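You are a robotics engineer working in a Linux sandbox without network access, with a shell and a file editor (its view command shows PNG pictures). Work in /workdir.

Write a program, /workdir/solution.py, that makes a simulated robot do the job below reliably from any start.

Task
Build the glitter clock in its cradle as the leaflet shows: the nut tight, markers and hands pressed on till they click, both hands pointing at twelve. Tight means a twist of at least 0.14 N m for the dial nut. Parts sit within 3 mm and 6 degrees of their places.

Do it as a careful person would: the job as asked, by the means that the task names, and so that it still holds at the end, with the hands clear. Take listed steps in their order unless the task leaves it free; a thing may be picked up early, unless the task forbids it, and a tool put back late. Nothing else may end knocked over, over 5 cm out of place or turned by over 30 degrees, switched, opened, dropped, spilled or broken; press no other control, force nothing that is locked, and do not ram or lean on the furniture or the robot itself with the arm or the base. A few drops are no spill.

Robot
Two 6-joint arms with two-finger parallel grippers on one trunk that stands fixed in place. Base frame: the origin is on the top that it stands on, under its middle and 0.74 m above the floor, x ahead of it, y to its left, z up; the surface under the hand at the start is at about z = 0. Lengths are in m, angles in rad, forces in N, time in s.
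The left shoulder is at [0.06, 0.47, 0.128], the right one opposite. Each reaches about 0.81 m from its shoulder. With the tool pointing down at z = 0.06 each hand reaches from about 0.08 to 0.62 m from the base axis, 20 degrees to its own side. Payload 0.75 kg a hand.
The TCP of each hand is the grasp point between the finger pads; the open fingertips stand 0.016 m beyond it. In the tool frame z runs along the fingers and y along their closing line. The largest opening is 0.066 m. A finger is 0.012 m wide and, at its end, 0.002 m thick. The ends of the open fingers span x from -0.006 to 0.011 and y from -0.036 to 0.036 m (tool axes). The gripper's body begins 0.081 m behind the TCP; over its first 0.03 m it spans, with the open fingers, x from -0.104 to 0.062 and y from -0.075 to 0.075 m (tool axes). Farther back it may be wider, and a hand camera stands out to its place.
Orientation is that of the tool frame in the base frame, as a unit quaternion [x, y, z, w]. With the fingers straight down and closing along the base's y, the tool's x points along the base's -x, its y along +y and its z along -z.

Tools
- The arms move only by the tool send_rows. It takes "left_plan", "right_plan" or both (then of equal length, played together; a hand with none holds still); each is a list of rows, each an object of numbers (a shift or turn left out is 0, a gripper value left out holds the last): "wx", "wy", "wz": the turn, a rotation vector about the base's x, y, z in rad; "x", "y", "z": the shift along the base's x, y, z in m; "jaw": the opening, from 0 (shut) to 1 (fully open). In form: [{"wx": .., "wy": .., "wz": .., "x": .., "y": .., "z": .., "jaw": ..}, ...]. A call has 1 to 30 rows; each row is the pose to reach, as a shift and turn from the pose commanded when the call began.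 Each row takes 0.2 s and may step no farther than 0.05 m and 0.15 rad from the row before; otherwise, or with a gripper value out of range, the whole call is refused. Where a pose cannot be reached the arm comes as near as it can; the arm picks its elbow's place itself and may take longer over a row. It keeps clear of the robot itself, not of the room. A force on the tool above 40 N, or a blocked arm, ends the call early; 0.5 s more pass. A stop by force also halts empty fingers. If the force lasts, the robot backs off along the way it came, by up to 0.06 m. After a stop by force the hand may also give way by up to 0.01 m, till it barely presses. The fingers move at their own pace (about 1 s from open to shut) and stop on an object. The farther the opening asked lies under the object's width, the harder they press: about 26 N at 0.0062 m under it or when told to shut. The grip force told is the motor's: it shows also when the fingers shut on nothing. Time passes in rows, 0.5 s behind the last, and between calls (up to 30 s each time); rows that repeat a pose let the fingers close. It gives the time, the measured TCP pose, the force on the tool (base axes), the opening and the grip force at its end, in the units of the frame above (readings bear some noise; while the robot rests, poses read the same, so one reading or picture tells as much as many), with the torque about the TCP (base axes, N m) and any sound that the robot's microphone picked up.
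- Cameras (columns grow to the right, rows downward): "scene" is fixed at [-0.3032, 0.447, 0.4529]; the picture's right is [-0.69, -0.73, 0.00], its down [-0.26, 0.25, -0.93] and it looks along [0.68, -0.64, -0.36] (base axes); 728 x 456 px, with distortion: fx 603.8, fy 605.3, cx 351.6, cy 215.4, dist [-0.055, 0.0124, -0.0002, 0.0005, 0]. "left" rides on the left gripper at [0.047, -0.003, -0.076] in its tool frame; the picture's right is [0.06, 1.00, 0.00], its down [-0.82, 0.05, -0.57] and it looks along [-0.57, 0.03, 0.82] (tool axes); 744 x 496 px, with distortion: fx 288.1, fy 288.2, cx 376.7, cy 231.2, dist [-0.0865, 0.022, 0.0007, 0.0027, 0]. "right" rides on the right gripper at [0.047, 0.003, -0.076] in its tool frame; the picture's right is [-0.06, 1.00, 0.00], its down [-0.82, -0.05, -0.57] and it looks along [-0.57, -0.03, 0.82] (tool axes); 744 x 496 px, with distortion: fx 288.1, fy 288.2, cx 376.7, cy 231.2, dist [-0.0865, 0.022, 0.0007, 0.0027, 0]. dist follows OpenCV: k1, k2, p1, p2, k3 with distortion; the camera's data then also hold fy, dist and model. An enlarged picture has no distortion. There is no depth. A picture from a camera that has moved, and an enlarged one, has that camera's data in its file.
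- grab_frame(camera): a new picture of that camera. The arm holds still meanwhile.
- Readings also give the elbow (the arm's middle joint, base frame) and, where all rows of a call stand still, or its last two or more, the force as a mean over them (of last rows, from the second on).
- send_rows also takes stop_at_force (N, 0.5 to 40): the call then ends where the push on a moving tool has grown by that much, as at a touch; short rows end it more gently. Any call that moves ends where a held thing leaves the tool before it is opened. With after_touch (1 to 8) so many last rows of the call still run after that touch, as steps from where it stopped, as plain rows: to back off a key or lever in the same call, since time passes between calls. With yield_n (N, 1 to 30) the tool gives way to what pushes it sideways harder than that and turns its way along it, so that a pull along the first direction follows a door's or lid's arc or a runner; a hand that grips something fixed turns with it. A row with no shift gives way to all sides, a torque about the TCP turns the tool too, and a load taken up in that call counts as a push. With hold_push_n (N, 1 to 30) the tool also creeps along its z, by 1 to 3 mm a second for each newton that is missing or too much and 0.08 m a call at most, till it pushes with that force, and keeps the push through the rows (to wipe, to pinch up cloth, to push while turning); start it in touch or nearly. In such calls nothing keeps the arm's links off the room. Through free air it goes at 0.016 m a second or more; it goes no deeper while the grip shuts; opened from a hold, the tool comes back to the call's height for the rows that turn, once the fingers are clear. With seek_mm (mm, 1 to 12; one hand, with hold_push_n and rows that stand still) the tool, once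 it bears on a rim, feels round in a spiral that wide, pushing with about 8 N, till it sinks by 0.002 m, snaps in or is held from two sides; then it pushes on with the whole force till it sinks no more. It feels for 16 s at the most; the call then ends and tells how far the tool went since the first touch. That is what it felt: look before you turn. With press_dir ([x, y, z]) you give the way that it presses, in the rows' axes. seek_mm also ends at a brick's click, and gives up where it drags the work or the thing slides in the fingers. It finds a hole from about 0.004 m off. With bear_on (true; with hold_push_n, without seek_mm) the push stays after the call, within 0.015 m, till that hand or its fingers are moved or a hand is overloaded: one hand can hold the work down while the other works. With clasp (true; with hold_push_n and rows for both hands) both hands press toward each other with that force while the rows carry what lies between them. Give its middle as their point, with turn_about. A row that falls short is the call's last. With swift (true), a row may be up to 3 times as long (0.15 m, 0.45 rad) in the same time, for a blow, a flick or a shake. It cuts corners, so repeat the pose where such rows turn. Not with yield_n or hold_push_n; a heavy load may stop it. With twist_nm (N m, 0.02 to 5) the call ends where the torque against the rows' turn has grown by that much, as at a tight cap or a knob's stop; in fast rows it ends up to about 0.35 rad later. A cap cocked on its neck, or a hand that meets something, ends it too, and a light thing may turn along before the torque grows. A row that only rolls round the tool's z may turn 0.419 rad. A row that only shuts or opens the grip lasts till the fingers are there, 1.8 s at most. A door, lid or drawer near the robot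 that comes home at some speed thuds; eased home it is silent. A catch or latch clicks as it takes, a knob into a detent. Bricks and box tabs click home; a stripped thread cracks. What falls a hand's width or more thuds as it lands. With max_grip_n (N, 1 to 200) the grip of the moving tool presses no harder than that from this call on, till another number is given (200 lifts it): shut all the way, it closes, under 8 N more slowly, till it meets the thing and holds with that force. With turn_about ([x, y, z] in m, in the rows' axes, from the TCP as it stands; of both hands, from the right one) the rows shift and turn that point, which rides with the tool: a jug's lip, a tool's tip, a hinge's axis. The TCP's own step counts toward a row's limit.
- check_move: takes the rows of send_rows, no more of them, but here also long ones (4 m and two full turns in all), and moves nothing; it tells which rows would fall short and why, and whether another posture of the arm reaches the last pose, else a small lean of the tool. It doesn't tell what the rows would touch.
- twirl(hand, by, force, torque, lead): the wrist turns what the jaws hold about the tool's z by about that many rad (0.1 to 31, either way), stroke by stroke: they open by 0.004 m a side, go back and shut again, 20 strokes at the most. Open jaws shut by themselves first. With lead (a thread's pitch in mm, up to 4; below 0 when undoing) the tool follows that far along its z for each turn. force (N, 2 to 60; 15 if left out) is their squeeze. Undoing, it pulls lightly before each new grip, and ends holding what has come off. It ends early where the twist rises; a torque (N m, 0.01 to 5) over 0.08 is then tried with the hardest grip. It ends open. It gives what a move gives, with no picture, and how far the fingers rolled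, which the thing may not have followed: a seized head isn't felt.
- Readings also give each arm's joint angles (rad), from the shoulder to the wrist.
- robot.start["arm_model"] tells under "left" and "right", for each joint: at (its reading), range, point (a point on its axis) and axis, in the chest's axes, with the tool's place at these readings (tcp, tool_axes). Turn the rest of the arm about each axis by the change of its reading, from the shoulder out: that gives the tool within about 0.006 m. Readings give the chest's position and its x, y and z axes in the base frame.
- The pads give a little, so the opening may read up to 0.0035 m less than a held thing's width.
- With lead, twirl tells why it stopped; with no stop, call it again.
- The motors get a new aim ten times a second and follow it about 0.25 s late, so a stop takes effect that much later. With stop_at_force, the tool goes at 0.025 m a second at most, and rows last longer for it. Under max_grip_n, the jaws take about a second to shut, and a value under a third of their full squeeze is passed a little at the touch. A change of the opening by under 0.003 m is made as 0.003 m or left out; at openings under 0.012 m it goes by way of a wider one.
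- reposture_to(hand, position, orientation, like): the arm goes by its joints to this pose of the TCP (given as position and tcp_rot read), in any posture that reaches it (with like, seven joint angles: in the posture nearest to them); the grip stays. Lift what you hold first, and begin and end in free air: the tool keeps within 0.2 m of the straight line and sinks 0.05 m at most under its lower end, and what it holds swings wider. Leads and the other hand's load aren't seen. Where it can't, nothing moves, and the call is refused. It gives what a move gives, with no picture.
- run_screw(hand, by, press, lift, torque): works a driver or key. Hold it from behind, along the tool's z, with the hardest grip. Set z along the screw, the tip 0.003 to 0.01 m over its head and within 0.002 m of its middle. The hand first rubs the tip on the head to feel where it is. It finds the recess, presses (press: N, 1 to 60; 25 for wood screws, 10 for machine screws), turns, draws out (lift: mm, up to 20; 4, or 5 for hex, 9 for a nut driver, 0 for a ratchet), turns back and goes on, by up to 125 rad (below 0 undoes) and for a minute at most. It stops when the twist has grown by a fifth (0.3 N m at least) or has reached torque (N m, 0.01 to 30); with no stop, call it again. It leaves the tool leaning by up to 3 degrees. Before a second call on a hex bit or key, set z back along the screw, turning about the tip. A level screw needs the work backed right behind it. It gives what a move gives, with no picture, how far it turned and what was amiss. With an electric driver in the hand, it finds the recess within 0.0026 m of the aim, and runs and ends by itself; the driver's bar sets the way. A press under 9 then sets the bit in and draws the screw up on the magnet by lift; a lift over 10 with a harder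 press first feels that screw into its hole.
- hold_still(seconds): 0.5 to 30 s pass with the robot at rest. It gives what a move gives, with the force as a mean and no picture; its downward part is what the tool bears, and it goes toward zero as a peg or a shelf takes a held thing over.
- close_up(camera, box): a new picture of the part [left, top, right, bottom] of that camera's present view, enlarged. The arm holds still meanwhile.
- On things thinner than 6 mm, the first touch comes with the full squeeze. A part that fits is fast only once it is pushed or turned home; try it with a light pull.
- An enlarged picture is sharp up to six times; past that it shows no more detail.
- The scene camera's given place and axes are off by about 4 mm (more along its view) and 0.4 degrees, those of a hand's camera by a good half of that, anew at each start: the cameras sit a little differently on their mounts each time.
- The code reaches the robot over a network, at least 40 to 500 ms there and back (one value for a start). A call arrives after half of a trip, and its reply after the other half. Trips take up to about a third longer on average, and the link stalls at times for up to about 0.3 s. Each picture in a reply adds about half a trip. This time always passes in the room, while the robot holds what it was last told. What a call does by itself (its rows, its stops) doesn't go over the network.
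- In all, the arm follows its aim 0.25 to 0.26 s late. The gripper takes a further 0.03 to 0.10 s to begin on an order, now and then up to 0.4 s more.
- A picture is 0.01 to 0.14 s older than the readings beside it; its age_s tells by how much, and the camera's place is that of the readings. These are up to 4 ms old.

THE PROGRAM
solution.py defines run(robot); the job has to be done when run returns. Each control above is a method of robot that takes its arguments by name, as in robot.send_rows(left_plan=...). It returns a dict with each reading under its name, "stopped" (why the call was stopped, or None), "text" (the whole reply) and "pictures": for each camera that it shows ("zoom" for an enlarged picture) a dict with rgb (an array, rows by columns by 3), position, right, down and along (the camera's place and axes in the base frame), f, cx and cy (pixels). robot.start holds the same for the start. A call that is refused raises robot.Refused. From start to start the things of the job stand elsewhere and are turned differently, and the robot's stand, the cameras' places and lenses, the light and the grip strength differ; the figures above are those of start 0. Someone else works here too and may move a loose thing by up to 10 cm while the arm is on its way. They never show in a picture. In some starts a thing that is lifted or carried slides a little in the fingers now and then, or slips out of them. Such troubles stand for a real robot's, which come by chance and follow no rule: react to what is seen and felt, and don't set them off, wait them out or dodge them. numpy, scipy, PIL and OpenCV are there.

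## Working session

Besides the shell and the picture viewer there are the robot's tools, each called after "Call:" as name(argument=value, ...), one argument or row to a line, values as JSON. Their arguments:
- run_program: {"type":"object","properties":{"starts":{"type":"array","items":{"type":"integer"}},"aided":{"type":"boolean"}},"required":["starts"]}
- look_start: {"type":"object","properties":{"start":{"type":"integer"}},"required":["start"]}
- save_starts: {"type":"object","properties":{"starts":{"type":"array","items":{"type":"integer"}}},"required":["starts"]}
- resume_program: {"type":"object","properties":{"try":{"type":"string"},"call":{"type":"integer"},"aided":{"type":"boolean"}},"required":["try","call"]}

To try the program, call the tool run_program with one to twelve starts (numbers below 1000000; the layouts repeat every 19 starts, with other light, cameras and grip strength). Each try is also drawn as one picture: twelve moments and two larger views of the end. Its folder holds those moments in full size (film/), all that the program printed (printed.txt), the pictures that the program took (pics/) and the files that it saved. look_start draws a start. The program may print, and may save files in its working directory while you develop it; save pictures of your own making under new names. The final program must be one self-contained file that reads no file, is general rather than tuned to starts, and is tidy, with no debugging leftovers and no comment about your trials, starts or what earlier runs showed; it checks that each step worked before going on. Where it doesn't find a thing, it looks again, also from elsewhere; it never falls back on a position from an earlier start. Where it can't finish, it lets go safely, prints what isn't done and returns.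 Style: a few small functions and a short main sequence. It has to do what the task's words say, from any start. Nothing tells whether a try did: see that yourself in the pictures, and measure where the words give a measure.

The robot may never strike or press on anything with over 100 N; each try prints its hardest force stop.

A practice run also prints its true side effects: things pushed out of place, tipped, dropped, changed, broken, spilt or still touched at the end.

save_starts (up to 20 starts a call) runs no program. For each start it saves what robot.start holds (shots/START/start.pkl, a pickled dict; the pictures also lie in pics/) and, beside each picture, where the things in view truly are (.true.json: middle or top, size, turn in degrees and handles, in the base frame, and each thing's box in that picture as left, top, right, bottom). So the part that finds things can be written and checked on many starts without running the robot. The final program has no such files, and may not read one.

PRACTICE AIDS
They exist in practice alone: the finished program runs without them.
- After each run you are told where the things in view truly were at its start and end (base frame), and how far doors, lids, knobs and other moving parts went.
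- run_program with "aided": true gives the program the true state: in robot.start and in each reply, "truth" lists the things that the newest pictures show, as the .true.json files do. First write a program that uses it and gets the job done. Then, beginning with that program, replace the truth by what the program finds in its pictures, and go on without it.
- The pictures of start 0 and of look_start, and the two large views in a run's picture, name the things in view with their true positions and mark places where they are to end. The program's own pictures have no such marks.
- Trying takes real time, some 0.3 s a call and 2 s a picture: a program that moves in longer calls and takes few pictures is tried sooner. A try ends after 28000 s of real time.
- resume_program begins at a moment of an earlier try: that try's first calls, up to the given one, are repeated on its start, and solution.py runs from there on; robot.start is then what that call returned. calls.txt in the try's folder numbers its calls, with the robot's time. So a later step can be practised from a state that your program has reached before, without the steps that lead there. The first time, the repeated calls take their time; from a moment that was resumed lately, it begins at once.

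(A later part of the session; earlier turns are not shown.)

```bash
cd /workdir/dev; cat src/c_arm.py src/d_scene.py
```

```text
from b_vision import *  # DEV


# ---------------------------------------------------------------- the arm

class Trouble(Exception):
    """A step did not work out as it should."""


FULL_OPENING, SAFE_HEIGHT = 0.066, 0.065
ROW_KEYS = ("x", "y", "z", "wx", "wy", "wz")
HOME = np.array([0, 0.05, -0.1, 0, 1.62, 0])
# What the readings miss: the shoulder's place and lean, joint zeros, sag under gravity, the camera's mount.
ERROR_SPREAD = np.repeat([0.008, 0.005, 0.04, 0.015, 0.004, 0.005], [3, 2, 6, 4, 3, 3])
FRICTION, FRICTION_PER_REACH = np.array([1.5, 2, 4, 2.5, 3.5, 1]) / 1000, np.array([0, 35, 8, 0, 0, 0]) / 1000
# How far each joint's aim must lead, per N m at the shoulder, for a push straight down.
GIVE = np.array([0, 1, 0.37, 0, 0, 0]) / 215
# Cuts through a finger, in mm: z, least and greatest x, its inner and outer side beyond half the opening.
FINGER = [(0, -5.5, 5.5, 0, 2), (-5, -7.5, 6.6, 0.5, 4), (-10, -9.4, 7.7, 1, 6.3), (-16, -11.7, 9, 1.5, 9),
          (-26, -15.5, 11, 2.6, 13.3), (-36, -19.5, 13, 3.8, 17.5), (-52, -26, 16.5, 5.5, 24.5), (-72, -32, 25, 7.5, 28)]
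BODY = MM * np.array([(x, y, -93) for x in (-27, 21) for y in range(-78, 79, 26)]
                     + [(x, y, -111) for x in (-112, -85, -58) for y in (-28, 0, 28)]
                     + [(x, y, z) for x, z in ((47, -76), (64, -89)) for y in (-14, 14)]
                     + [(x, y, z) for x in (-40, 35) for y in (-40, 40) for z in (-145, -215)])
# The robot keeps its hand this far from a block of these half sizes at the foot of its arm.
FOOT_DISTANCE, FOOT = 0.097, np.array([0.029, 0.022, 0.042])


def finger_points(opening, side, margin=0.0):
    return np.array([(x * MM + np.sign(x) * margin, side * (opening / 2 + y), z * MM + margin)
                     for z, low, high, inner, outer in FINGER for x in (low, 0, high)
                     for y in (inner * MM - margin, outer * MM + margin)])


def gripper_points(opening):
    return np.vstack([finger_points(opening, -1), finger_points(opening, 1), BODY])


class Arm:
    """One arm. Poses given to it and by it are true ones; it turns them into readings with its error model."""

    def __init__(self, robot, side, scene):
        self.robot, self.side, self.scene = robot, side, scene
        self.shoulder = np.array([0.06, 0.47 if side == "left" else -0.47, 0.128])
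        self.errors, self.tint, self.calibrated, self.rounds = np.zeros(21), np.ones(3), False, 0
        self.partner, self.load, self.hold, self.held_width, self.snapped = None, None, None, 0.0, False
        self.note(robot.start)
        self.aimed = self.joints
        self.mount = inv(self.reading) @ camera_pose(robot.start["pictures"][side])

    def note(self, reply):
        """Take over the readings of a reply; tells why the call was stopped, if it was."""
        side = self.side
        axes = Rotation.from_quat(reply[side + "_tcp_rot"]).as_matrix()
        self.reading = pose(reply[side + "_position"], axes) @ pose(TIP)
        self.joints, self.width = solve_joints(self.reading, self.shoulder), reply[side + "_width"]
        self.force, self.reply = np.array(reply[side + "_ft_force"]), reply
        self.snapped |= "snap" in reply.get("text", "")
        stopped = reply.get("stopped") or "out of reach" * ("out of reach" in reply.get("text", ""))
        if stopped:
            self.aimed = self.joints
        if self.load:
            self.follow_load()
        return stopped

    def follow_load(self):
        load = self.load
        load.pose = self.tool @ self.hold
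        if self.width < 0.7 * self.held_width:
            self.load, load.pose, load.askew = None, levelled(load.pose, 0), load.shape is MOVEMENT
            raise Trouble(f"the {load.shape.name} has slipped out of the fingers")

    def true_tool(self, joints, errors=None):
        errors = self.errors if errors is None else errors
        frames, angles = link_frames(joints, self.shoulder), joints + errors[5:11]
        for index in range(1, 5):
            lever = frames[-1][..., :3, 3] - frames[index - 1][..., :3, 3]
            angles[..., index] += errors[10 + index] * np.cross(frames[index][..., :3, LINKS[index][0]], lever)[..., 2]
        return pose(self.shoulder) @ from_vector([*errors[:5], 0]) @ link_frames(angles, np.zeros(3))[-1]

    def true_camera(self, joints, errors=None):
        errors = self.errors if errors is None else errors
        return self.true_tool(joints, errors) @ self.mount @ from_vector(errors[15:])

    @property
    def tool(self):
        return self.true_tool(self.joints)

    def joints_for(self, tool):
        joints = wanted = solve_joints(tool, self.shoulder, 0.997)
        for _ in range(3):
            joints = joints + wrapped(wanted - solve_joints(self.true_tool(joints), self.shoulder))
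        return joints

    def bearing(self, point):
        return np.arctan2(point[1] - self.shoulder[1], point[0] - self.shoulder[0])

    def points(self, joints, opening):
        """Points all over the gripper and what it holds, in these postures."""
        load = [moved(self.hold, solid[::1 + len(solid) // 40]) for solid in self.load.shape.bulk] if self.load else []
        return moved(self.true_tool(joints), np.vstack([gripper_points(opening), *load]))

    def gap(self, joints, opening, ignore=()):
        """How clear of everything the gripper, its load and the arm are in these postures."""
        frames = link_frames(joints, self.shoulder)
        elbow = (frames[1] @ pose((-UPPER_ARM[0], 0, 0)))[..., None, :3, 3]
        past_foot = np.abs(moved(frames[-1], gripper_points(FULL_OPENING)) - self.shoulder * (1, 1, 0)) - FOOT
        return np.min([self.scene.gap(self.points(joints, opening), (*ignore, self.load)), self.scene.room_gap(elbow) - 0.06,
                       norm(np.maximum(past_foot, 0), axis=-1).min(-1) - FOOT_DISTANCE], 0)

    def awkwardness(self, tools, opening, ignore=(), least=0.0005, ample=0.008):
        """How strained or cramped each of these tool poses is; infinite where it cannot be taken."""
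        joints, total = self.joints_for(tools), np.full(tools.shape[:-2], np.inf)
        valid = ((joints > JOINT_LOW) & (joints < JOINT_HIGH)).all(-1)
        valid &= solve_joints(tools, self.shoulder)[..., 2] > JOINT_LOW[2]
        if valid.any():
            gaps = self.gap(joints[valid], opening, ignore)
            strain = (np.maximum(np.abs(joints[valid] - HOME) - (9, 0.8, 0.8, 0.6, 0.7, 1.6), 0) ** 2).sum(1)
            total[valid] = np.where(gaps < least, np.inf, strain + 4 * ramp(gaps, ample, least) ** 2)
        return total

    def in_steps(self, start, goal, step):
        """Postures from one to another, so close together that the tool moves no more than a step between them."""
        tools = link_frames(np.linspace(start, goal, 11), self.shoulder)[-1]
        moves = difference(tools[1:], tools[:-1])
        count = max(norm(moves[:, :3], axis=1).max() / step, norm(moves[:, 3:], axis=1).max() / min(0.14, 4 * step))
        return np.linspace(start, goal, int(10 * count) + 2)[1:]

    def send(self, aims, opening=None, **options):
        """Change the joints' aims as these do from their first; tells why the arm was stopped, if it was."""
        aims = np.array(aims) - aims[0] + self.aimed
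        path = link_frames(aims, self.shoulder)[-1] @ pose(-TIP)
        for first in range(0, len(path) - 1, 22):
            rows = [dict(zip(ROW_KEYS, step)) for step in difference(path[first + 1:first + 23], path[first]).tolist()]
            if opening is not None:
                rows[0]["jaw"] = float(np.clip(opening / FULL_OPENING, 0, 1))
            self.aimed = aims[first + len(rows)]
            stopped = self.note(self.robot.send_rows(**{self.side + "_plan": rows}, **options))
            if stopped:
                return stopped

    def anchor(self):
        """Command the present pose outright, so that the joints' aims are known exactly."""
        self.aimed, tcp = self.joints, self.reading @ pose(-TIP)
        self.note(self.robot.reposture_to(hand=self.side, position=tcp[:3, 3].tolist(), like=self.reply[self.side + "_joint angles"],
                                          orientation=Rotation.from_matrix(tcp[:3, :3]).as_quat().tolist()))

    def roll(self, angle, step=0.38, **options):
        """Turn the last joint alone."""
        angles = np.r_[np.linspace(0, angle, int(abs(angle) / step) + 2), angle]
        return self.send(np.outer(angles, np.eye(6)[5]), **options)

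    def play(self, postures, rest, opening=None, **options):
        """Send the arm through these postures, leading each joint by the angle that its friction swallows."""
        reach = norm(link_frames(postures[-1], np.zeros(3))[-1][:2, 3])
        friction, lead, aims = FRICTION + reach * FRICTION_PER_REACH, np.zeros(6), [self.joints]
        for before, after in zip([self.joints, *postures], postures):
            lead = np.clip(lead + 20 * (after - before), -friction, friction)
            aims.extend(self.in_steps(aims[-1], after + lead, 0.046))
        return self.send(aims + aims[-1:] * rest + [postures[-1]], opening, **options)

    def route(self, tool, opening, margin):
        """Postures that lead to a pose through free air, rising toward the home posture as far as is needed."""
        ends, routes = np.array([self.joints, self.joints_for(tool)]), []
        for blend in (0, 0.1, 0.2, 0.35, 0.6, 1):
            corners = [ends[0], *(ends + blend * (HOME - ends) * (0, 1, 1, 1, 1, 0)), ends[1]]
            probes = np.vstack([self.in_steps(a, b, 0.008) for a, b in zip([ends[0], *corners], corners)])
            gaps, heights = self.gap(probes, opening), self.points(probes, opening)[..., 2].min(1)
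            away = norm(self.true_tool(probes)[:, None, :2, 3] - self.true_tool(ends)[:, :2, 3], axis=2)
            lack = max((np.minimum((gaps[[0, -1]] - MM + away / 6).min(1), margin) - gaps).max(),
                       (np.minimum((heights[[0, -1]] - 5 * MM + away / 2).min(1), SAFE_HEIGHT) - heights).max())
            routes.append((lack, corners))
            if lack < 0:
                break
        lack, corners = min(routes, key=lambda route: route[0])
        lack > 0 and log("  CRAMPED", round(lack * 1e3, 1), [round(route[0] * 1e3) for route in routes])  # DEV
        if lack > margin + 0.01:
            raise Trouble(f"the {self.side} arm has no free way")
        return corners

    def travel(self, tool, opening=None, step=0.035, margin=0.015):
        corners = self.route(tool, max(self.width, opening or 0), margin)
        legs = [self.in_steps(a, b, step) for a, b in zip(corners, corners[1:]) if norm(a - b) > 0]
        stopped = self.play(np.vstack(legs or corners[-1:]), 3, opening)
        if stopped:
            raise Trouble(f"the {self.side} arm was stopped on its way: {stopped}")

    def glide(self, tool, step=0.01, rest=4, opening=None, **options):
        """Go straight to a near pose; tells why the arm was stopped, if it was."""
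        start = self.tool
        move = to_vector(inv(start) @ tool)
        count = int(max(norm(move[:3]) / step, norm(move[3:]) / min(0.13, 10 * step))) + 1
        joints = self.joints_for(start @ from_vector(np.linspace(0, 1, count + 1)[1:, None] * move))
        return self.play(joints, rest, opening, **options)

    def settle(self, tool, tolerance=0.7 * MM, tries=5):
        """Creep up to a pose until the soft joints have really got there."""
        for _ in range(tries):
            miss = difference(tool, self.tool)
            log("   settle", np.round(miss * 1e3, 1))  # DEV
            if norm(miss[:2]) < tolerance and abs(miss[2]) < 3 * tolerance and norm(miss[3:]) < 1.5 * DEG:
                return
            if self.glide(tool):
                raise Trouble("the hand met something")

    def feel(self, tools):
        """Go through poses that something may keep the hand from, and stop pressing on it afterwards."""
        joints = self.joints_for(tools)
        if self.play(joints, 3):
            raise Trouble("the hand met something")
        self.send([joints[-1], self.joints])

    def lower(self, tool):
        """Come gently down to a pose; tells how far above it the hand has stayed."""
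        height = (self.tool - tool)[2, 3] - 2 * MM
        self.feel(pose([(0, 0, z) for z in np.linspace(height, -MM, int(abs(height) / (3 * MM)) + 2)]) @ tool)
        log("   lower", np.round(difference(self.tool, tool) * 1e3, 1), self.force)  # DEV
        return (self.tool - tool)[2, 3]

    def push(self, *forces):
        """Add these forces, one after the other, to a push straight down: the soft joints aim past the touch."""
        return self.send(np.outer([0, *forces], norm(self.reading[:2, 3] - self.shoulder[:2]) * GIVE))

    def press(self, force):
        self.push(*force * np.array([0.3, 0.55, 0.75, 0.9, 1, 1, 1, 1, 0.6, 0.3, 0, 0, 0]))

    def grip(self, opening, **options):
        self.play(self.joints[None], 5, opening, **options)

    def develop(self, data):
        """The picture for a camera's data, with the camera where it truly was."""
        joints = solve_joints(camera_pose(data) @ inv(self.mount), self.shoulder)
        fingers = [moved(self.true_tool(joints), finger_points(data["opening"], side, MM)) for side in (-1, 1)]
        picture = Picture(data, self.true_camera(joints), self.tint, fingers)
        picture.data, picture.joints = data, joints
        return picture

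    def picture(self, target=None, radius=None, of_load=False):
        """A wide picture, or an enlarged one of what lies within a radius round the target."""
        if target is None:
            data = self.robot.grab_frame(camera=self.side)["pictures"][self.side]
        else:
            lens = Picture(self.robot.start["pictures"][self.side], self.true_camera(self.joints))
            middle, half = np.clip(lens.project(target), 40, lens.size - 40), radius * lens.pixels_per_metre(target)
            corners = np.clip(middle + np.outer((-1, 1), (1.2, 1)) * max(half, 41), 0, lens.size - 1)
            data = self.robot.close_up(camera=self.side, box=corners.astype(int).ravel().tolist())["pictures"]["zoom"]
        log_picture(self, data)  # DEV
        picture = self.develop({**data, "opening": self.width})
        if self.load and not of_load:
            picture.hide(self.load.solids(MM if radius else 5 * MM))
        return picture

    def view(self, target, distance, yaws, slants, drops, costs=0.0, least=0.02):
        """The best tool pose that shows the target from this distance, or None.

        The line of sight has a yaw and a slant from the vertical; `drop` puts it below the picture's middle.
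        """
        yaws, slants, drops, costs = (grid.ravel() for grid in np.broadcast_arrays(yaws, slants, drops, costs))
        sight = 35 * DEG + drops
        behind = np.c_[np.sin(sight), 0 * sight, -np.cos(sight)] * distance - self.mount[:3, 3]
        tools = pose(target) @ downward(self.bearing(target) + yaws, slants - sight) @ pose(behind)
        costs = costs + self.awkwardness(tools, FULL_OPENING, least=least, ample=least + 0.02)
        return tools[costs.argmin()] if np.isfinite(costs.min()) else None
from c_arm import *  # DEV


# ---------------------------------------------------------------- what stands on the table

class Thing:
    """Something in the scene: `sure` once it was seen from close by, `fitted` once it is part of the clock."""

    def __init__(self, shape, frame, seen_from=None):
        self.shape, self.pose, self.seen_from = shape, frame, seen_from
        self.sure, self.fitted, self.askew, self.setbacks = False, False, False, 0

    @property
    def place(self):
        return self.pose[:3, 3]

    @property
    def middle(self):
        return (self.pose @ pose(self.shape.middle))[:3, 3]

    def solids(self, margin=0.0):
        return [moved(self.pose, solid + margin * np.sign(solid - solid.mean(0))) for solid in self.shape.bulk]


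TRUNK = Shape("trunk", black, [lathe((75, 0), (75, 110)), lathe((55, 0), (55, 700))])
ARM_BASE = Shape("arm base", black, [lathe((105, 0), (105, 25)), lathe((70, 0), (70, 150))])
STAND = Shape("stand", brown, [lathe((45, 0), (45, 45))])
BIG = [TRAY, CRADLE, MOVEMENT, DIAL]
MAP_STEP, MAP_CORNER, MAP_SIZE = 0.005, np.array([-0.3, -0.9]), (240, 340)
GROUND = np.stack([*np.meshgrid(*[MAP_CORNER[i] + MAP_STEP * np.arange(MAP_SIZE[i]) for i in (0, 1)], indexing="ij"),
                   np.zeros(MAP_SIZE)], -1)


def distance_map(blocked):
    return cv2.distanceTransform((~blocked).astype(np.uint8), cv2.DIST_L2, 5) * MAP_STEP


def look_up(ground_map, points):
    cells = np.clip(np.round((points[..., :2] - MAP_CORNER) / MAP_STEP), 0, np.array(MAP_SIZE) - 1).astype(int)
    return ground_map[cells[..., 0], cells[..., 1]]


def tidied(mask, holes, specks):
    closed = cv2.morphologyEx(mask.astype(np.uint8), cv2.MORPH_CLOSE, np.ones((holes, holes)))
    return cv2.morphologyEx(closed, cv2.MORPH_OPEN, np.ones((specks, specks))) > 0


class Scene:
    """The known things, and maps of the distance to the walls and leaflet and to cloth on the table."""

    def __init__(self):
        self.stand = Thing(STAND, pose((0, 0, -1)))
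        self.fixed = [self.stand, Thing(TRUNK, pose())] + [Thing(ARM_BASE, pose((0.06, y, 0))) for y in (-0.47, 0.47)]
        self.things = []
        self.room = self.cloth = np.ones(MAP_SIZE)

    def the(self, shape):
        return next((thing for thing in self.things if thing.shape is shape), None)

    def loose(self):
        return [thing for thing in self.things if thing.shape not in BIG and not thing.fitted]

    def move(self, thing, frame):
        """Note a thing's new pose; the parts of the clock move together."""
        change = frame @ inv(thing.pose)
        for other in self.things:
            if other is thing or other.fitted and thing.fitted:
                other.pose = change @ other.pose

    def level(self, place):
        """The height of what a small thing rests on at this place."""
        for shape, top in ((DIAL, FACE), (TRAY, 5 * MM)):
            thing = self.the(shape)
            if thing and shape.distance(moved(inv(thing.pose), np.array([[*place[:2], thing.place[2]]])))[0] < 0:
                return thing.place[2] + top
        return 0.0

    def room_gap(self, points):
        leaning = points - points[..., 2:] * (0.3, 0, 0)
        return look_up(self.room, leaning).min(-1)

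    def gap(self, points, ignore=()):
        """The least distance from each set of points to anything."""
        gaps = np.minimum(points[..., 2], outside(look_up(self.cloth, points) - MAP_STEP, points[..., 2] - 0.045))
        gaps = np.minimum(gaps.min(-1), self.room_gap(points) - MAP_STEP)
        low, high = points.reshape(-1, 3).min(0), points.reshape(-1, 3).max(0)
        for thing in self.fixed + self.things:
            extent = (thing.shape.radius + 0.05,) * 2 + (0.1,)
            if thing not in ignore and (thing.place > low - extent).all() and (thing.place < high + extent).all():
                gaps = np.minimum(gaps, thing.shape.distance(moved(inv(thing.pose), points)).min(-1))
        return gaps

    def chart(self, pictures, dial):
        """Make the maps from wide pictures: the walls and the leaflet are paler than the table."""
        total, weight, cloth = np.zeros((3, *MAP_SIZE))
        for picture in map(copy.copy, pictures):
            picture.hide(dial.solids(0.015))
            pixels = picture.project(GROUND)
            shown = picture.shows(pixels) & ((GROUND - picture.camera[:3, 3]) @ picture.camera[:3, 2] > 0.1)
            colours = picture.sample(pixels)
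            share = shown * picture.likeness(plain, colours)
            total, weight = total + share * picture.likeness(paleness, colours), weight + share
            cloth += shown * (picture.likeness(navy, colours) - 2 * share)
        sums = [cv2.GaussianBlur(layer, (0, 0), 1) + 1e-4 * cv2.GaussianBlur(layer, (0, 0), 12) for layer in (total, weight)]
        shade = sums[0] / (sums[1] + 1e-12)
        x, y = GROUND[..., 0], GROUND[..., 1]
        table = np.median(shade[(abs(x - 0.35) < 0.1) & (abs(y + 0.25) < 0.3)])
        tall = tidied((shade > table + 0.055) & ((x > 0.35) & (y < 0.1) | (x > 0.6) | (x > 0.25) & (y < -0.55)), 3, 13)
        tall = np.logical_or.accumulate(tall | tall[int((0.3 - MAP_CORNER[0]) / MAP_STEP)])
        self.room = distance_map(tall) - distance_map(~tall)
        self.cloth = distance_map(tidied(tidied((cloth > 0.3) & (x > 0.1) & (y > 0), 1, 5), 25, 1))


# ---------------------------------------------------------------- recognising the large things

def best_fit(pictures, shape, guesses, slack, reaches, count=160):
    return max((Fit(pictures, shape, guess, slack, reaches, count) for guess in guesses), key=lambda fit: fit.match)


def twelve_direction(picture, middle):
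    """The dial's yaw from its colours: it is blue at nine and red at three."""
    points = middle + MM * np.array([(x, y, 0) for x in range(-55, 56, 5) for y in range(-55, 56, 5)
                                     if np.hypot(x, y) < 55])
    pixels = picture.project(points)
    redness = picture.likeness(lambda red, blue, light: red - blue / 2, picture.sample(pixels[None]))[0]
    shown = picture.shows(pixels)
    slope = np.linalg.lstsq(np.c_[points[:, :2], np.ones(len(points))][shown], redness[shown], rcond=None)[0]
    return np.arctan2(slope[1], slope[0])


def wall_contrast(picture, frame):
    """How much brighter the wall round the cradle's pocket and notch is than the shade on its two sides."""
    x, y = np.meshgrid(np.arange(-45, 46), np.arange(-45, 52))
    block, pocket, notch = (np.maximum(abs(x) - width / 2, abs(y - middle) - length / 2)
                            for width, length, middle in ((73, 83, 5), (57.5, 57.5, 0), (19, 40, 19)))
    beside = np.maximum(block, -np.minimum(pocket, notch))
    light = np.log(picture.sample(picture.project(moved(frame, MM * np.dstack([x, y, 35 + 0 * x]))))[..., 0] + 10)
    return light[abs(beside + 2) < 1.5].mean() - light[abs(beside - 1.5) < 1.1].mean()


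def spot(picture, shape, level):
    """Fits for all that looks like this large thing in a picture, standing at this level."""
    sides = shape.size[:2]
    top = level + shape.solids[0][:, 2].max()
    for blob in blobs(picture, shape.material, top, 0.6 * sides.min(), 9):
        if blob.width < 0.75 * sides.min() or blob.length > 1.25 * sides.max() + 0.025:
            continue
        if shape is DIAL:
            blob.middle = cv2.minEnclosingCircle(blob.edge / np.float32(MM))[0] * np.array(MM)
            yaws = twelve_direction(picture, np.array([*blob.middle, top])) + np.array([0, -12, 12]) * DEG
        else:
            yaws = blob.direction + np.arange(1, 5, 2 if shape is TRAY else 1) * np.pi / 2
        yield best_fit([picture], shape, [pose((*blob.middle, level)) @ spin(2, yaw) for yaw in yaws],
                       (15, 15, 10, 4, 4, 15), (12, 6, 3), 240)
```

```bash
cd /workdir/dev; cat src/e_survey.py src/f_parts.py
```

```text
from d_scene import *  # DEV


# ---------------------------------------------------------------- looking round and calibrating

# Where the hands look round from: bearing (degrees) and distance from the shoulder, height, pitch (degrees).
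LOOKOUTS = {"right": [(-10, 0.3, 0.26, 0), (-10, 0.24, 0.2, -15), (40, 0.24, 0.2, -15), (70, 0.24, 0.2, -15),
                      (50, 0.3, 0.26, 0), (50, 0.5, 0.26, 15), (60, 0.45, 0.26, 0), (70, 0.5, 0.26, 15)],
            "left": [(-75, 0.3, 0.25, -10), (-65, 0.36, 0.25, -10), (-45, 0.4, 0.25, 0)]}
PARKING = {"right": (25, 0.27, 0.26, 0), "left": (-5, 0.26, 0.24, 0)}
# Distance, and in degrees the line of sight's yaw, its slant and how far below the picture's middle it lies.
CALIBRATION_VIEWS = [(0.26, 0, 10, 10), (0.36, 0, 30, 0), (0.25, 0, 50, 15), (0.3, -70, 20, 15), (0.2, -140, 30, 5),
                     (0.2, -40, 45, 10), (0.18, 0, 5, 15), (0.2, 40, 45, 10), (0.22, 70, 25, 10), (0.2, 140, 30, 5)]
LOOSELY, ON_TABLE = (15, 15, 10, 4, 4, 10), (10, 10, 0.3, 0.1, 0.1, 10)


def station(arm, bearing, distance, height, pitch):
    place = arm.shoulder * (1, 1, 0) + (distance * np.cos(bearing * DEG), distance * np.sin(bearing * DEG), height)
    return pose(place) @ downward(bearing * DEG, pitch * DEG)


def park(arm):
    parking = station(arm, *PARKING[arm.side])
    if norm(arm.tool[:3, 3] - parking[:3, 3]) > 0.04:
        arm.travel(parking)


def look_round(arm):
    """Wide pictures of the whole table, each time from slightly different places."""
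    pictures, shift = [], np.array([(0, 0, 0, 0), (7, 0.01, 0.01, 2), (3, -0.02, 0.03, -4)])[arm.rounds % 3]
    arm.rounds += 1
    for lookout in LOOKOUTS[arm.side]:
        arm.travel(station(arm, *lookout + shift))
        pictures.append(arm.picture())
    if arm.calibrated:
        return pictures
    arm.tint = table_tint([picture.data for picture in pictures])
    return [arm.develop(picture.data) for picture in pictures]


def adjust(arm, landmark, fits, freedom):
    """Find the arm's errors, and the landmark's place, that explain these fits; tells how far off each stays."""
    joints = np.array([fit.pictures[0].joints for fit in fits])
    seen = np.array([inv(fit.pictures[0].camera) @ fit.pose for fit in fits])
    noise = inv([fit.information + np.eye(6) for fit in fits]) + np.diag(np.repeat([0.2 * MM, 0.0007], 3) ** 2)
    weights, start = inv(np.linalg.cholesky(noise)), landmark.pose
    spread = np.r_[ERROR_SPREAD, freedom, freedom, 10 * freedom]

    def placed(values):
        return start @ pose((*values[21:23], 0)) @ spin(2, values[23])

    def misfit(values):
        gaps = to_vector(inv(arm.true_camera(joints, values[:21]) @ seen) @ placed(values))
        return np.r_[(weights @ gaps[..., None]).ravel(), values / spread]

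    result = least_squares(misfit, np.r_[arm.errors, 0, 0, 0], x_scale=spread, loss="soft_l1", f_scale=3, ftol=1e-4)
    arm.errors, landmark.pose = result.x[:21], placed(result.x)
    return np.sqrt(np.mean(result.fun[:-24].reshape(-1, 6) ** 2, 1))


def calibrate(arm, landmark):
    """Learn what the arm's readings miss by looking at one thing from many sides."""
    shape, fits = landmark.shape, []
    asides, shares = np.meshgrid(np.arange(-45, 46, 15), (1, 0.75, 0.5))
    for distance, yaw, slant, drop in CALIBRATION_VIEWS:
        top = landmark.place + (0, 0, shape.height)
        tool = arm.view(top, distance, (yaw + asides) * DEG, slant * shares * DEG, drop * DEG,
                        (asides / 30) ** 2 + 3 * (1 - shares), least=0.03)
        if tool is None:
            continue
        arm.travel(tool, margin=0.03)
        picture = arm.picture(top, shape.radius + 0.025)
        guesses = [guess for fit in spot(picture, shape, landmark.place[2]) for guess in fit.pose @ turns(2)
                   if abs(heading(inv(landmark.pose) @ guess)) < 0.25]
        fit = best_fit([picture], shape, [landmark.pose] + guesses, LOOSELY, (12, 6, 3, 1.5, 1), 320)
        log("  view", np.round(to_vector(inv(landmark.pose) @ fit.pose) * 1e3, 1), round(fit.match, 2))  # DEV
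        if fit.match > 0.3:
            fits.append(fit)
            misfits = adjust(arm, landmark, fits, 0.02)
            log("   adjust", np.round(misfits, 1))  # DEV
            if misfits.max() > 2.5:
                del fits[misfits.argmax()]
                adjust(arm, landmark, fits, 0.02)
    if len(fits) < 6:
        raise Trouble(f"the {arm.side} arm's views of the {shape.name} do not agree")
    arm.calibrated = True
    return [fit.pictures[0] for fit in fits]


def learn_dial(arm, dial, pictures):
    """Learn the dial's glitter pattern, and with it refine the arm's errors."""
    for count in (1, len(pictures)):
        pictures, DIAL.pattern = [arm.develop(picture.data) for picture in pictures], None
        dial.pose = Fit(pictures, DIAL, dial.pose, (2, 2, 0.01, 0.01, 0.01, 2), (2, 1, 0.7), 320).pose
        DIAL.pattern = learn_pattern(pictures[:count], dial.pose)
        adjust(arm, dial, [Fit([picture], DIAL, dial.pose, LOOSELY, (3, 1)) for picture in pictures], 0.01)
from e_survey import *  # DEV


# ---------------------------------------------------------------- finding the parts

CHANCE = np.random.default_rng(1)


def look_at(arm, target, distance, yaw, slant):
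    """Bring the hand's camera as near to this view of the target as the arm allows."""
    asides, slants = np.arange(-90, 91, 15)[:, None, None], np.array([0, -12, 12, 24])[:, None]
    for factor in (1, 1.3, 1.8):
        tool = arm.view(target, distance * factor, yaw + asides * DEG, (slant + slants) * DEG,
                        np.array([8, 20]) * DEG, (asides / 30) ** 2 + (slants / 12) ** 2 + np.array([0, 0.7]), 0.025)
        if tool is not None:
            return arm.travel(tool, FULL_OPENING)
    raise Trouble(f"the {arm.side} hand cannot get a view")


def in_plain_view(picture, thing):
    sight = thing.middle - picture.camera[:3, 3]
    pixels = picture.project(np.vstack(thing.solids(4 * MM)))
    return norm(sight[:2]) < -1.15 * sight[2] and norm(sight) < 0.5 and picture.shows(pixels).all()


def still_there(picture, thing):
    points = moved(thing.pose, thing.shape.solids[0] * 0.6 + thing.shape.solids[0].mean(0) * 0.4)
    return picture.likeness(thing.shape.material, picture.sample(picture.project(points)[None])).mean() > 0.15


def unknown(material, length, width):
    return Shape("unknown", material, [slab(length / MM, width / MM, 0.45 * width / MM, (0, 16))])


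def sightings(scene, picture):
    """A box round each gold or black patch that is of the size of a small part."""
    dial = scene.the(DIAL)
    face = dial.place + (0, 0, FACE)
    for material, level in itertools.product((gold, black), [0] + [face[2]] * dial.fitted):
        for blob in blobs(picture, material, level + 8 * MM, 7 * MM, 5 if material is black else 1):
            place = np.array([*blob.middle, level])
            on_dial = norm(picture.on_level(picture.project(place + (0, 0, 8 * MM)), face[2]) - face) < DIAL.radius
            if (blob.whole and 9 * MM < blob.width < 0.032 and blob.length < 0.075 and -0.03 < place[0] < 0.62
                    and min(look_up(scene.room, place), look_up(scene.cloth, place)) > 0.004 and on_dial == (level > 0)):
                yield Thing(unknown(material, blob.length, blob.width), pose(place) @ spin(2, blob.direction), picture.camera[:3, 3])


def overlap(thing, other):
    return (thing.shape.material is other.shape.material
            and thing.shape.distance(moved(inv(thing.pose), other.middle[None]))[0] < 5 * MM)


def spot_best(scene, pictures, shape, level):
    if shape is MOVEMENT:
        pictures = [copy.copy(picture) for picture in pictures]
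        for picture in pictures:
            picture.hide([solid for thing in (*scene.fixed, scene.the(DIAL)) for solid in thing.solids()])
    fits = [fit for picture in pictures for fit in spot(picture, shape, level)
            if fit.match > 0.45 and look_up(scene.room, fit.pose[:3, 3]) > 0.02]
    return max(fits, key=lambda fit: fit.support * fit.match, default=None)


def notice(scene, picture):
    """Bring the scene up to date with a wide picture; tells which small things in it are not settled yet."""
    dial, movement = scene.the(DIAL), scene.the(MOVEMENT)
    for thing in map(scene.the, (TRAY, DIAL) if dial.fitted else BIG):
        fit = spot_best(scene, [picture], thing.shape, thing.place[2])
        if (fit and norm(fit.pose[:2, 3] - thing.place[:2]) > 0.015 + 0.3 * max(0.7 - fit.match, 0)
                and fit.support > 40 + Fit([picture], thing.shape, thing.pose, LOOSELY, (5, 3), 240).support):
            log("  MOVED", thing.shape.name, thing.place * 1e3, fit.pose[:3, 3] * 1e3, fit.match, fit.support)  # DEV
            scene.move(thing, levelled(fit.pose, thing.place[2]))
            thing.sure = False
    picture = copy.copy(picture)
    picture.hide([solid for thing in (*scene.fixed, scene.the(CRADLE), movement) for solid in thing.solids(3 * MM)], dial.solids())
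    picture.hide([moved(dial.pose, NUMERAL), *movement.solids(3 * MM)[-2:]]
                 + [solid for thing in scene.things if thing.fitted and thing.shape not in BIG for solid in thing.solids(3 * MM)])
    for thing in scene.loose():
        if in_plain_view(picture, thing) and not (thing.sure and still_there(picture, thing)):
            scene.things.remove(thing)
    fresh = [new for new in sightings(scene, picture) if not any(old.sure and overlap(old, new) for old in scene.loose())]
    scene.things += [new for new in fresh if not any(overlap(old, new) for old in scene.loose())]
    return fresh


def likelihood(pictures, shape, frame):
    """How well each picture on its own shows this shape at about this pose, roughly and in detail."""
    rough = [Fit([picture], shape, frame, (1.5, 1.5, 1.5, 3, 3, 3), (2.5, 1.5, 1.5), 80) for picture in pictures]
    fine = [Fit(fit.pictures, shape, fit.pose, (1, 1, 1, 3, 3, 3), (1, 0.5, 0.4)) for fit in rough]
    return np.mean([fit.match for fit in rough + fine])


def guesses_for(shape, seen, level):
    """Poses in which a part would cover the patch that was seen; glare may have hidden either end of a hand."""
    count = 8 if shape in LYING else 2 if shape in HANDS else 1
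    spare = (shape.size[1] - seen.shape.size[0]) / 2
    for turn in turns(count):
        frame = pose((*seen.middle[:2], level)) @ spin(2, heading(seen.pose) + np.pi / 2) @ turn
        rays = moved(frame, np.vstack(shape.solids)) - seen.seen_from
        patch = moved(inv(seen.pose), seen.seen_from + rays * (seen.middle - seen.seen_from)[2] / rays[:, 2:])
        frame = pose(-seen.pose[:3, :2] @ (patch.max(0) + patch.min(0))[:2] / 2) @ frame
        yield from frame @ pose([(0, spare, 0), (0, -spare, 0)] if shape in HANDS and spare > 3 * MM else [(0, 0, 0)])


def recognise(pictures, seen, level):
    """The part and pose that explain best what these close pictures show of a thing, and how well."""
    slack, found = (5, 5, 1.5, 10 if level else 1, 1, 25), []
    for shape in ROUND + HANDS + LYING + [POCKETED] * int(0 < level < 0.01):
        if shape.material is seen[0].shape.material:
            guesses = [guess for each in seen[-3:] for guess in guesses_for(shape, each, level)]
            best = best_fit(pictures, shape, guesses, slack, (6, 4, 2.5, 1.5, 1), 80).pose
            found += [(likelihood(pictures, shape, frame), shape, frame)
                      for frame in [best] + [best @ spin(2, np.pi)] * (shape in LYING)]
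    log("   recognise", [(entry[1].name, float(round(entry[0], 2))) for entry in found])  # DEV
    return max(found, key=lambda entry: entry[0])


def examine(arm, thing):
    """Look at a small thing from close by and from several sides, to settle what it is and how it lies."""
    def look(yaw):
        look_at(arm, target, 0.2, yaw, 30)
        near = [other for other in notice(scene, arm.picture())
                if other.shape.material is material and norm(other.middle - target) < 0.03]
        seen.extend(sorted(near, key=lambda other: norm(other.middle - target))[:1])
        latest = (seen or [thing])[-1]
        pictures.append(arm.picture(latest.middle, latest.shape.size.max() / 2 + 0.014))
        return latest.middle

    scene, pictures, material, aside = arm.scene, [], thing.shape.material, CHANCE.uniform(-10, 10)
    seen = [copy.copy(thing)] * (thing.shape.name == "unknown" and thing.seen_from is not None)
    target, thing.sure = thing.middle, False
    thing.setbacks += 0.1
    for yaw in (aside - 55, aside + 55):
        target = look(yaw * DEG)
    if seen:
        match, shape, frame = recognise(pictures, seen, scene.level(target))
        if shape in LYING:
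            look(wrapped(2 * (heading(frame) - arm.bearing(target))) / 2)
            match, shape, frame = recognise(pictures, seen, scene.level(target))
        if match < 0.35:
            shape, frame = unknown(material, 0.02, 0.02), levelled(pose(target), frame[2, 3])
        thing.shape, thing.pose, thing.sure = shape, frame, True
        log("  examined", thing.shape.name, np.round(thing.middle * 1e3, 1), round(heading(thing.pose) / DEG), round(match, 2))  # DEV
    stale = [other for other in scene.loose() if not other.sure and any(overlap(other, each) for each in (thing, *seen))]
    scene.things = [other for other in scene.things if other not in (thing, *stale)] + [thing] * thing.sure


def trace(arm, movement):
    """Find a fallen movement, which may lie aslant or on top of something, by its gold shaft amid black."""
    spots = movement.place * (1, 1, 0) + MM * np.moveaxis(np.mgrid[-100:101:2, -100:101:2, 16:70:2], 0, -1).reshape(101, -1, 3)
    pictures, votes = [], 0
    for yaw in (-75 * DEG, 0, 75 * DEG):
        look_at(arm, movement.middle, 0.24, yaw, 25)
        picture = arm.picture(movement.middle, 0.11)
        pixels, scale = picture.project(spots), picture.pixels_per_metre(movement.middle)
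        layer = (cv2.GaussianBlur(picture.likeness(gold), (0, 0), 2 * MM * scale)
                 * cv2.GaussianBlur(picture.likeness(black) * picture.clear, (0, 0), 12 * MM * scale))
        votes = votes + np.log(0.02 + cv2.remap(layer, pixels.astype(np.float32), None, cv2.INTER_LINEAR))
        pictures.append(picture)
    leans = np.array([pose(), *(turns(6) @ spin(0, 20 * DEG))])
    guesses = (pose(spots.reshape(-1, 3)[votes.argmax()]) @ leans[:, None] @ turns(16) @ pose((0, 0, -0.02))).reshape(-1, 4, 4)
    for keep, reaches in ((12, (8, 5, 3)), (4, (8, 5, 3, 2)), (1, (5, 3, 2, 1.5))):
        fits = sorted((Fit(pictures, MOVEMENT, guess, (3, 3, 3, 12, 12, 15), reaches, 100) for guess in guesses),
                      key=lambda fit: -fit.match)
        guesses = [fit.pose for fit in fits[:keep]]
    log("  traced", to_vector(fits[0].pose) * 1e3, round(fits[0].match, 2))  # DEV
    movement.sure = fits[0].match > 0.23
    movement.pose = fits[0].pose if movement.sure else levelled(arm.scene.the(CRADLE).pose, 0)
    return movement.sure


def measure(arm, thing):
    """Look at the cradle, the movement or the dial from two sides, and settle its pose; tells if it is there."""
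    shape, pictures = thing.shape, []
    if thing.askew:
        return trace(arm, thing)
    for yaw in (-55 * DEG, 55 * DEG):
        look_at(arm, thing.middle, shape.radius + 0.14, yaw, 15)
        wide = arm.picture()
        fit = spot_best(arm.scene, [wide], shape, thing.place[2]) or Fit([wide], shape, thing.pose, LOOSELY, (8, 5, 3))
        if fit.match < 0.45:
            return False
        if norm(fit.pose[:2, 3] - thing.place[:2]) > 0.006:
            pictures = []
        thing.pose = levelled(fit.pose, thing.place[2])
        notice(arm.scene, wide)
        pictures.append(arm.picture(thing.middle, shape.radius + 0.02))
    guesses = [thing.pose @ spin(2, turn * np.pi / 2) for turn in range(1 if shape is DIAL else 4)]
    fit = best_fit(pictures, shape, guesses, (10, 10, 1, 0.5, 0.5, 10), (8, 4, 2, 1), 300)
    thing.pose, thing.sure = fit.pose, fit.match > 0.4
    if shape is CRADLE:
        thing.pose = max((fit.pose @ spin(2, turn * np.pi / 2) for turn in range(4)),
                         key=lambda frame: sum(wall_contrast(picture, frame) for picture in pictures))
    log("  measured", shape.name, np.round(thing.place * 1e3, 1), round(heading(thing.pose) / DEG, 1), round(fit.match, 2))  # DEV
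    return thing.sure


def search(arm):
    """Look round once more, and give what could not be made out before another chance."""
    for thing in arm.scene.loose():
        thing.sure &= thing.shape.name != "unknown"
    for picture in look_round(arm):
        notice(arm.scene, picture)


def locate(arm, shape):
    """The cradle, the movement or the dial, with its pose settled."""
    thing = arm.scene.the(shape)
    if not thing.sure and not measure(arm, thing):
        raise Trouble(f"the {shape.name} cannot be made out")
    return thing


def find(arm, kind):
    """The handiest loose part of this kind, seen from close by; None if there is none to be seen."""
    def unlikeliness(thing):
        sides = np.sort(thing.shape.size[:2]) - np.sort(kind.size[:2])
        size = 0 if thing.shape.kind is kind else norm(np.maximum(np.abs(sides - (0, 4 * MM)) - (2 * MM, 6 * MM), 0))
        return norm(thing.place - arm.shoulder) + 30 * size + thing.setbacks - 0.5 * (thing.shape.kind is kind)

    for _ in range(20):
        thing = min((thing for thing in arm.scene.loose() if thing.shape.material is kind.material
                     and (thing.shape.kind is kind or not thing.sure)), key=unlikeliness, default=None)
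        if thing is None or thing.sure:
            return thing
        examine(arm, thing)
```

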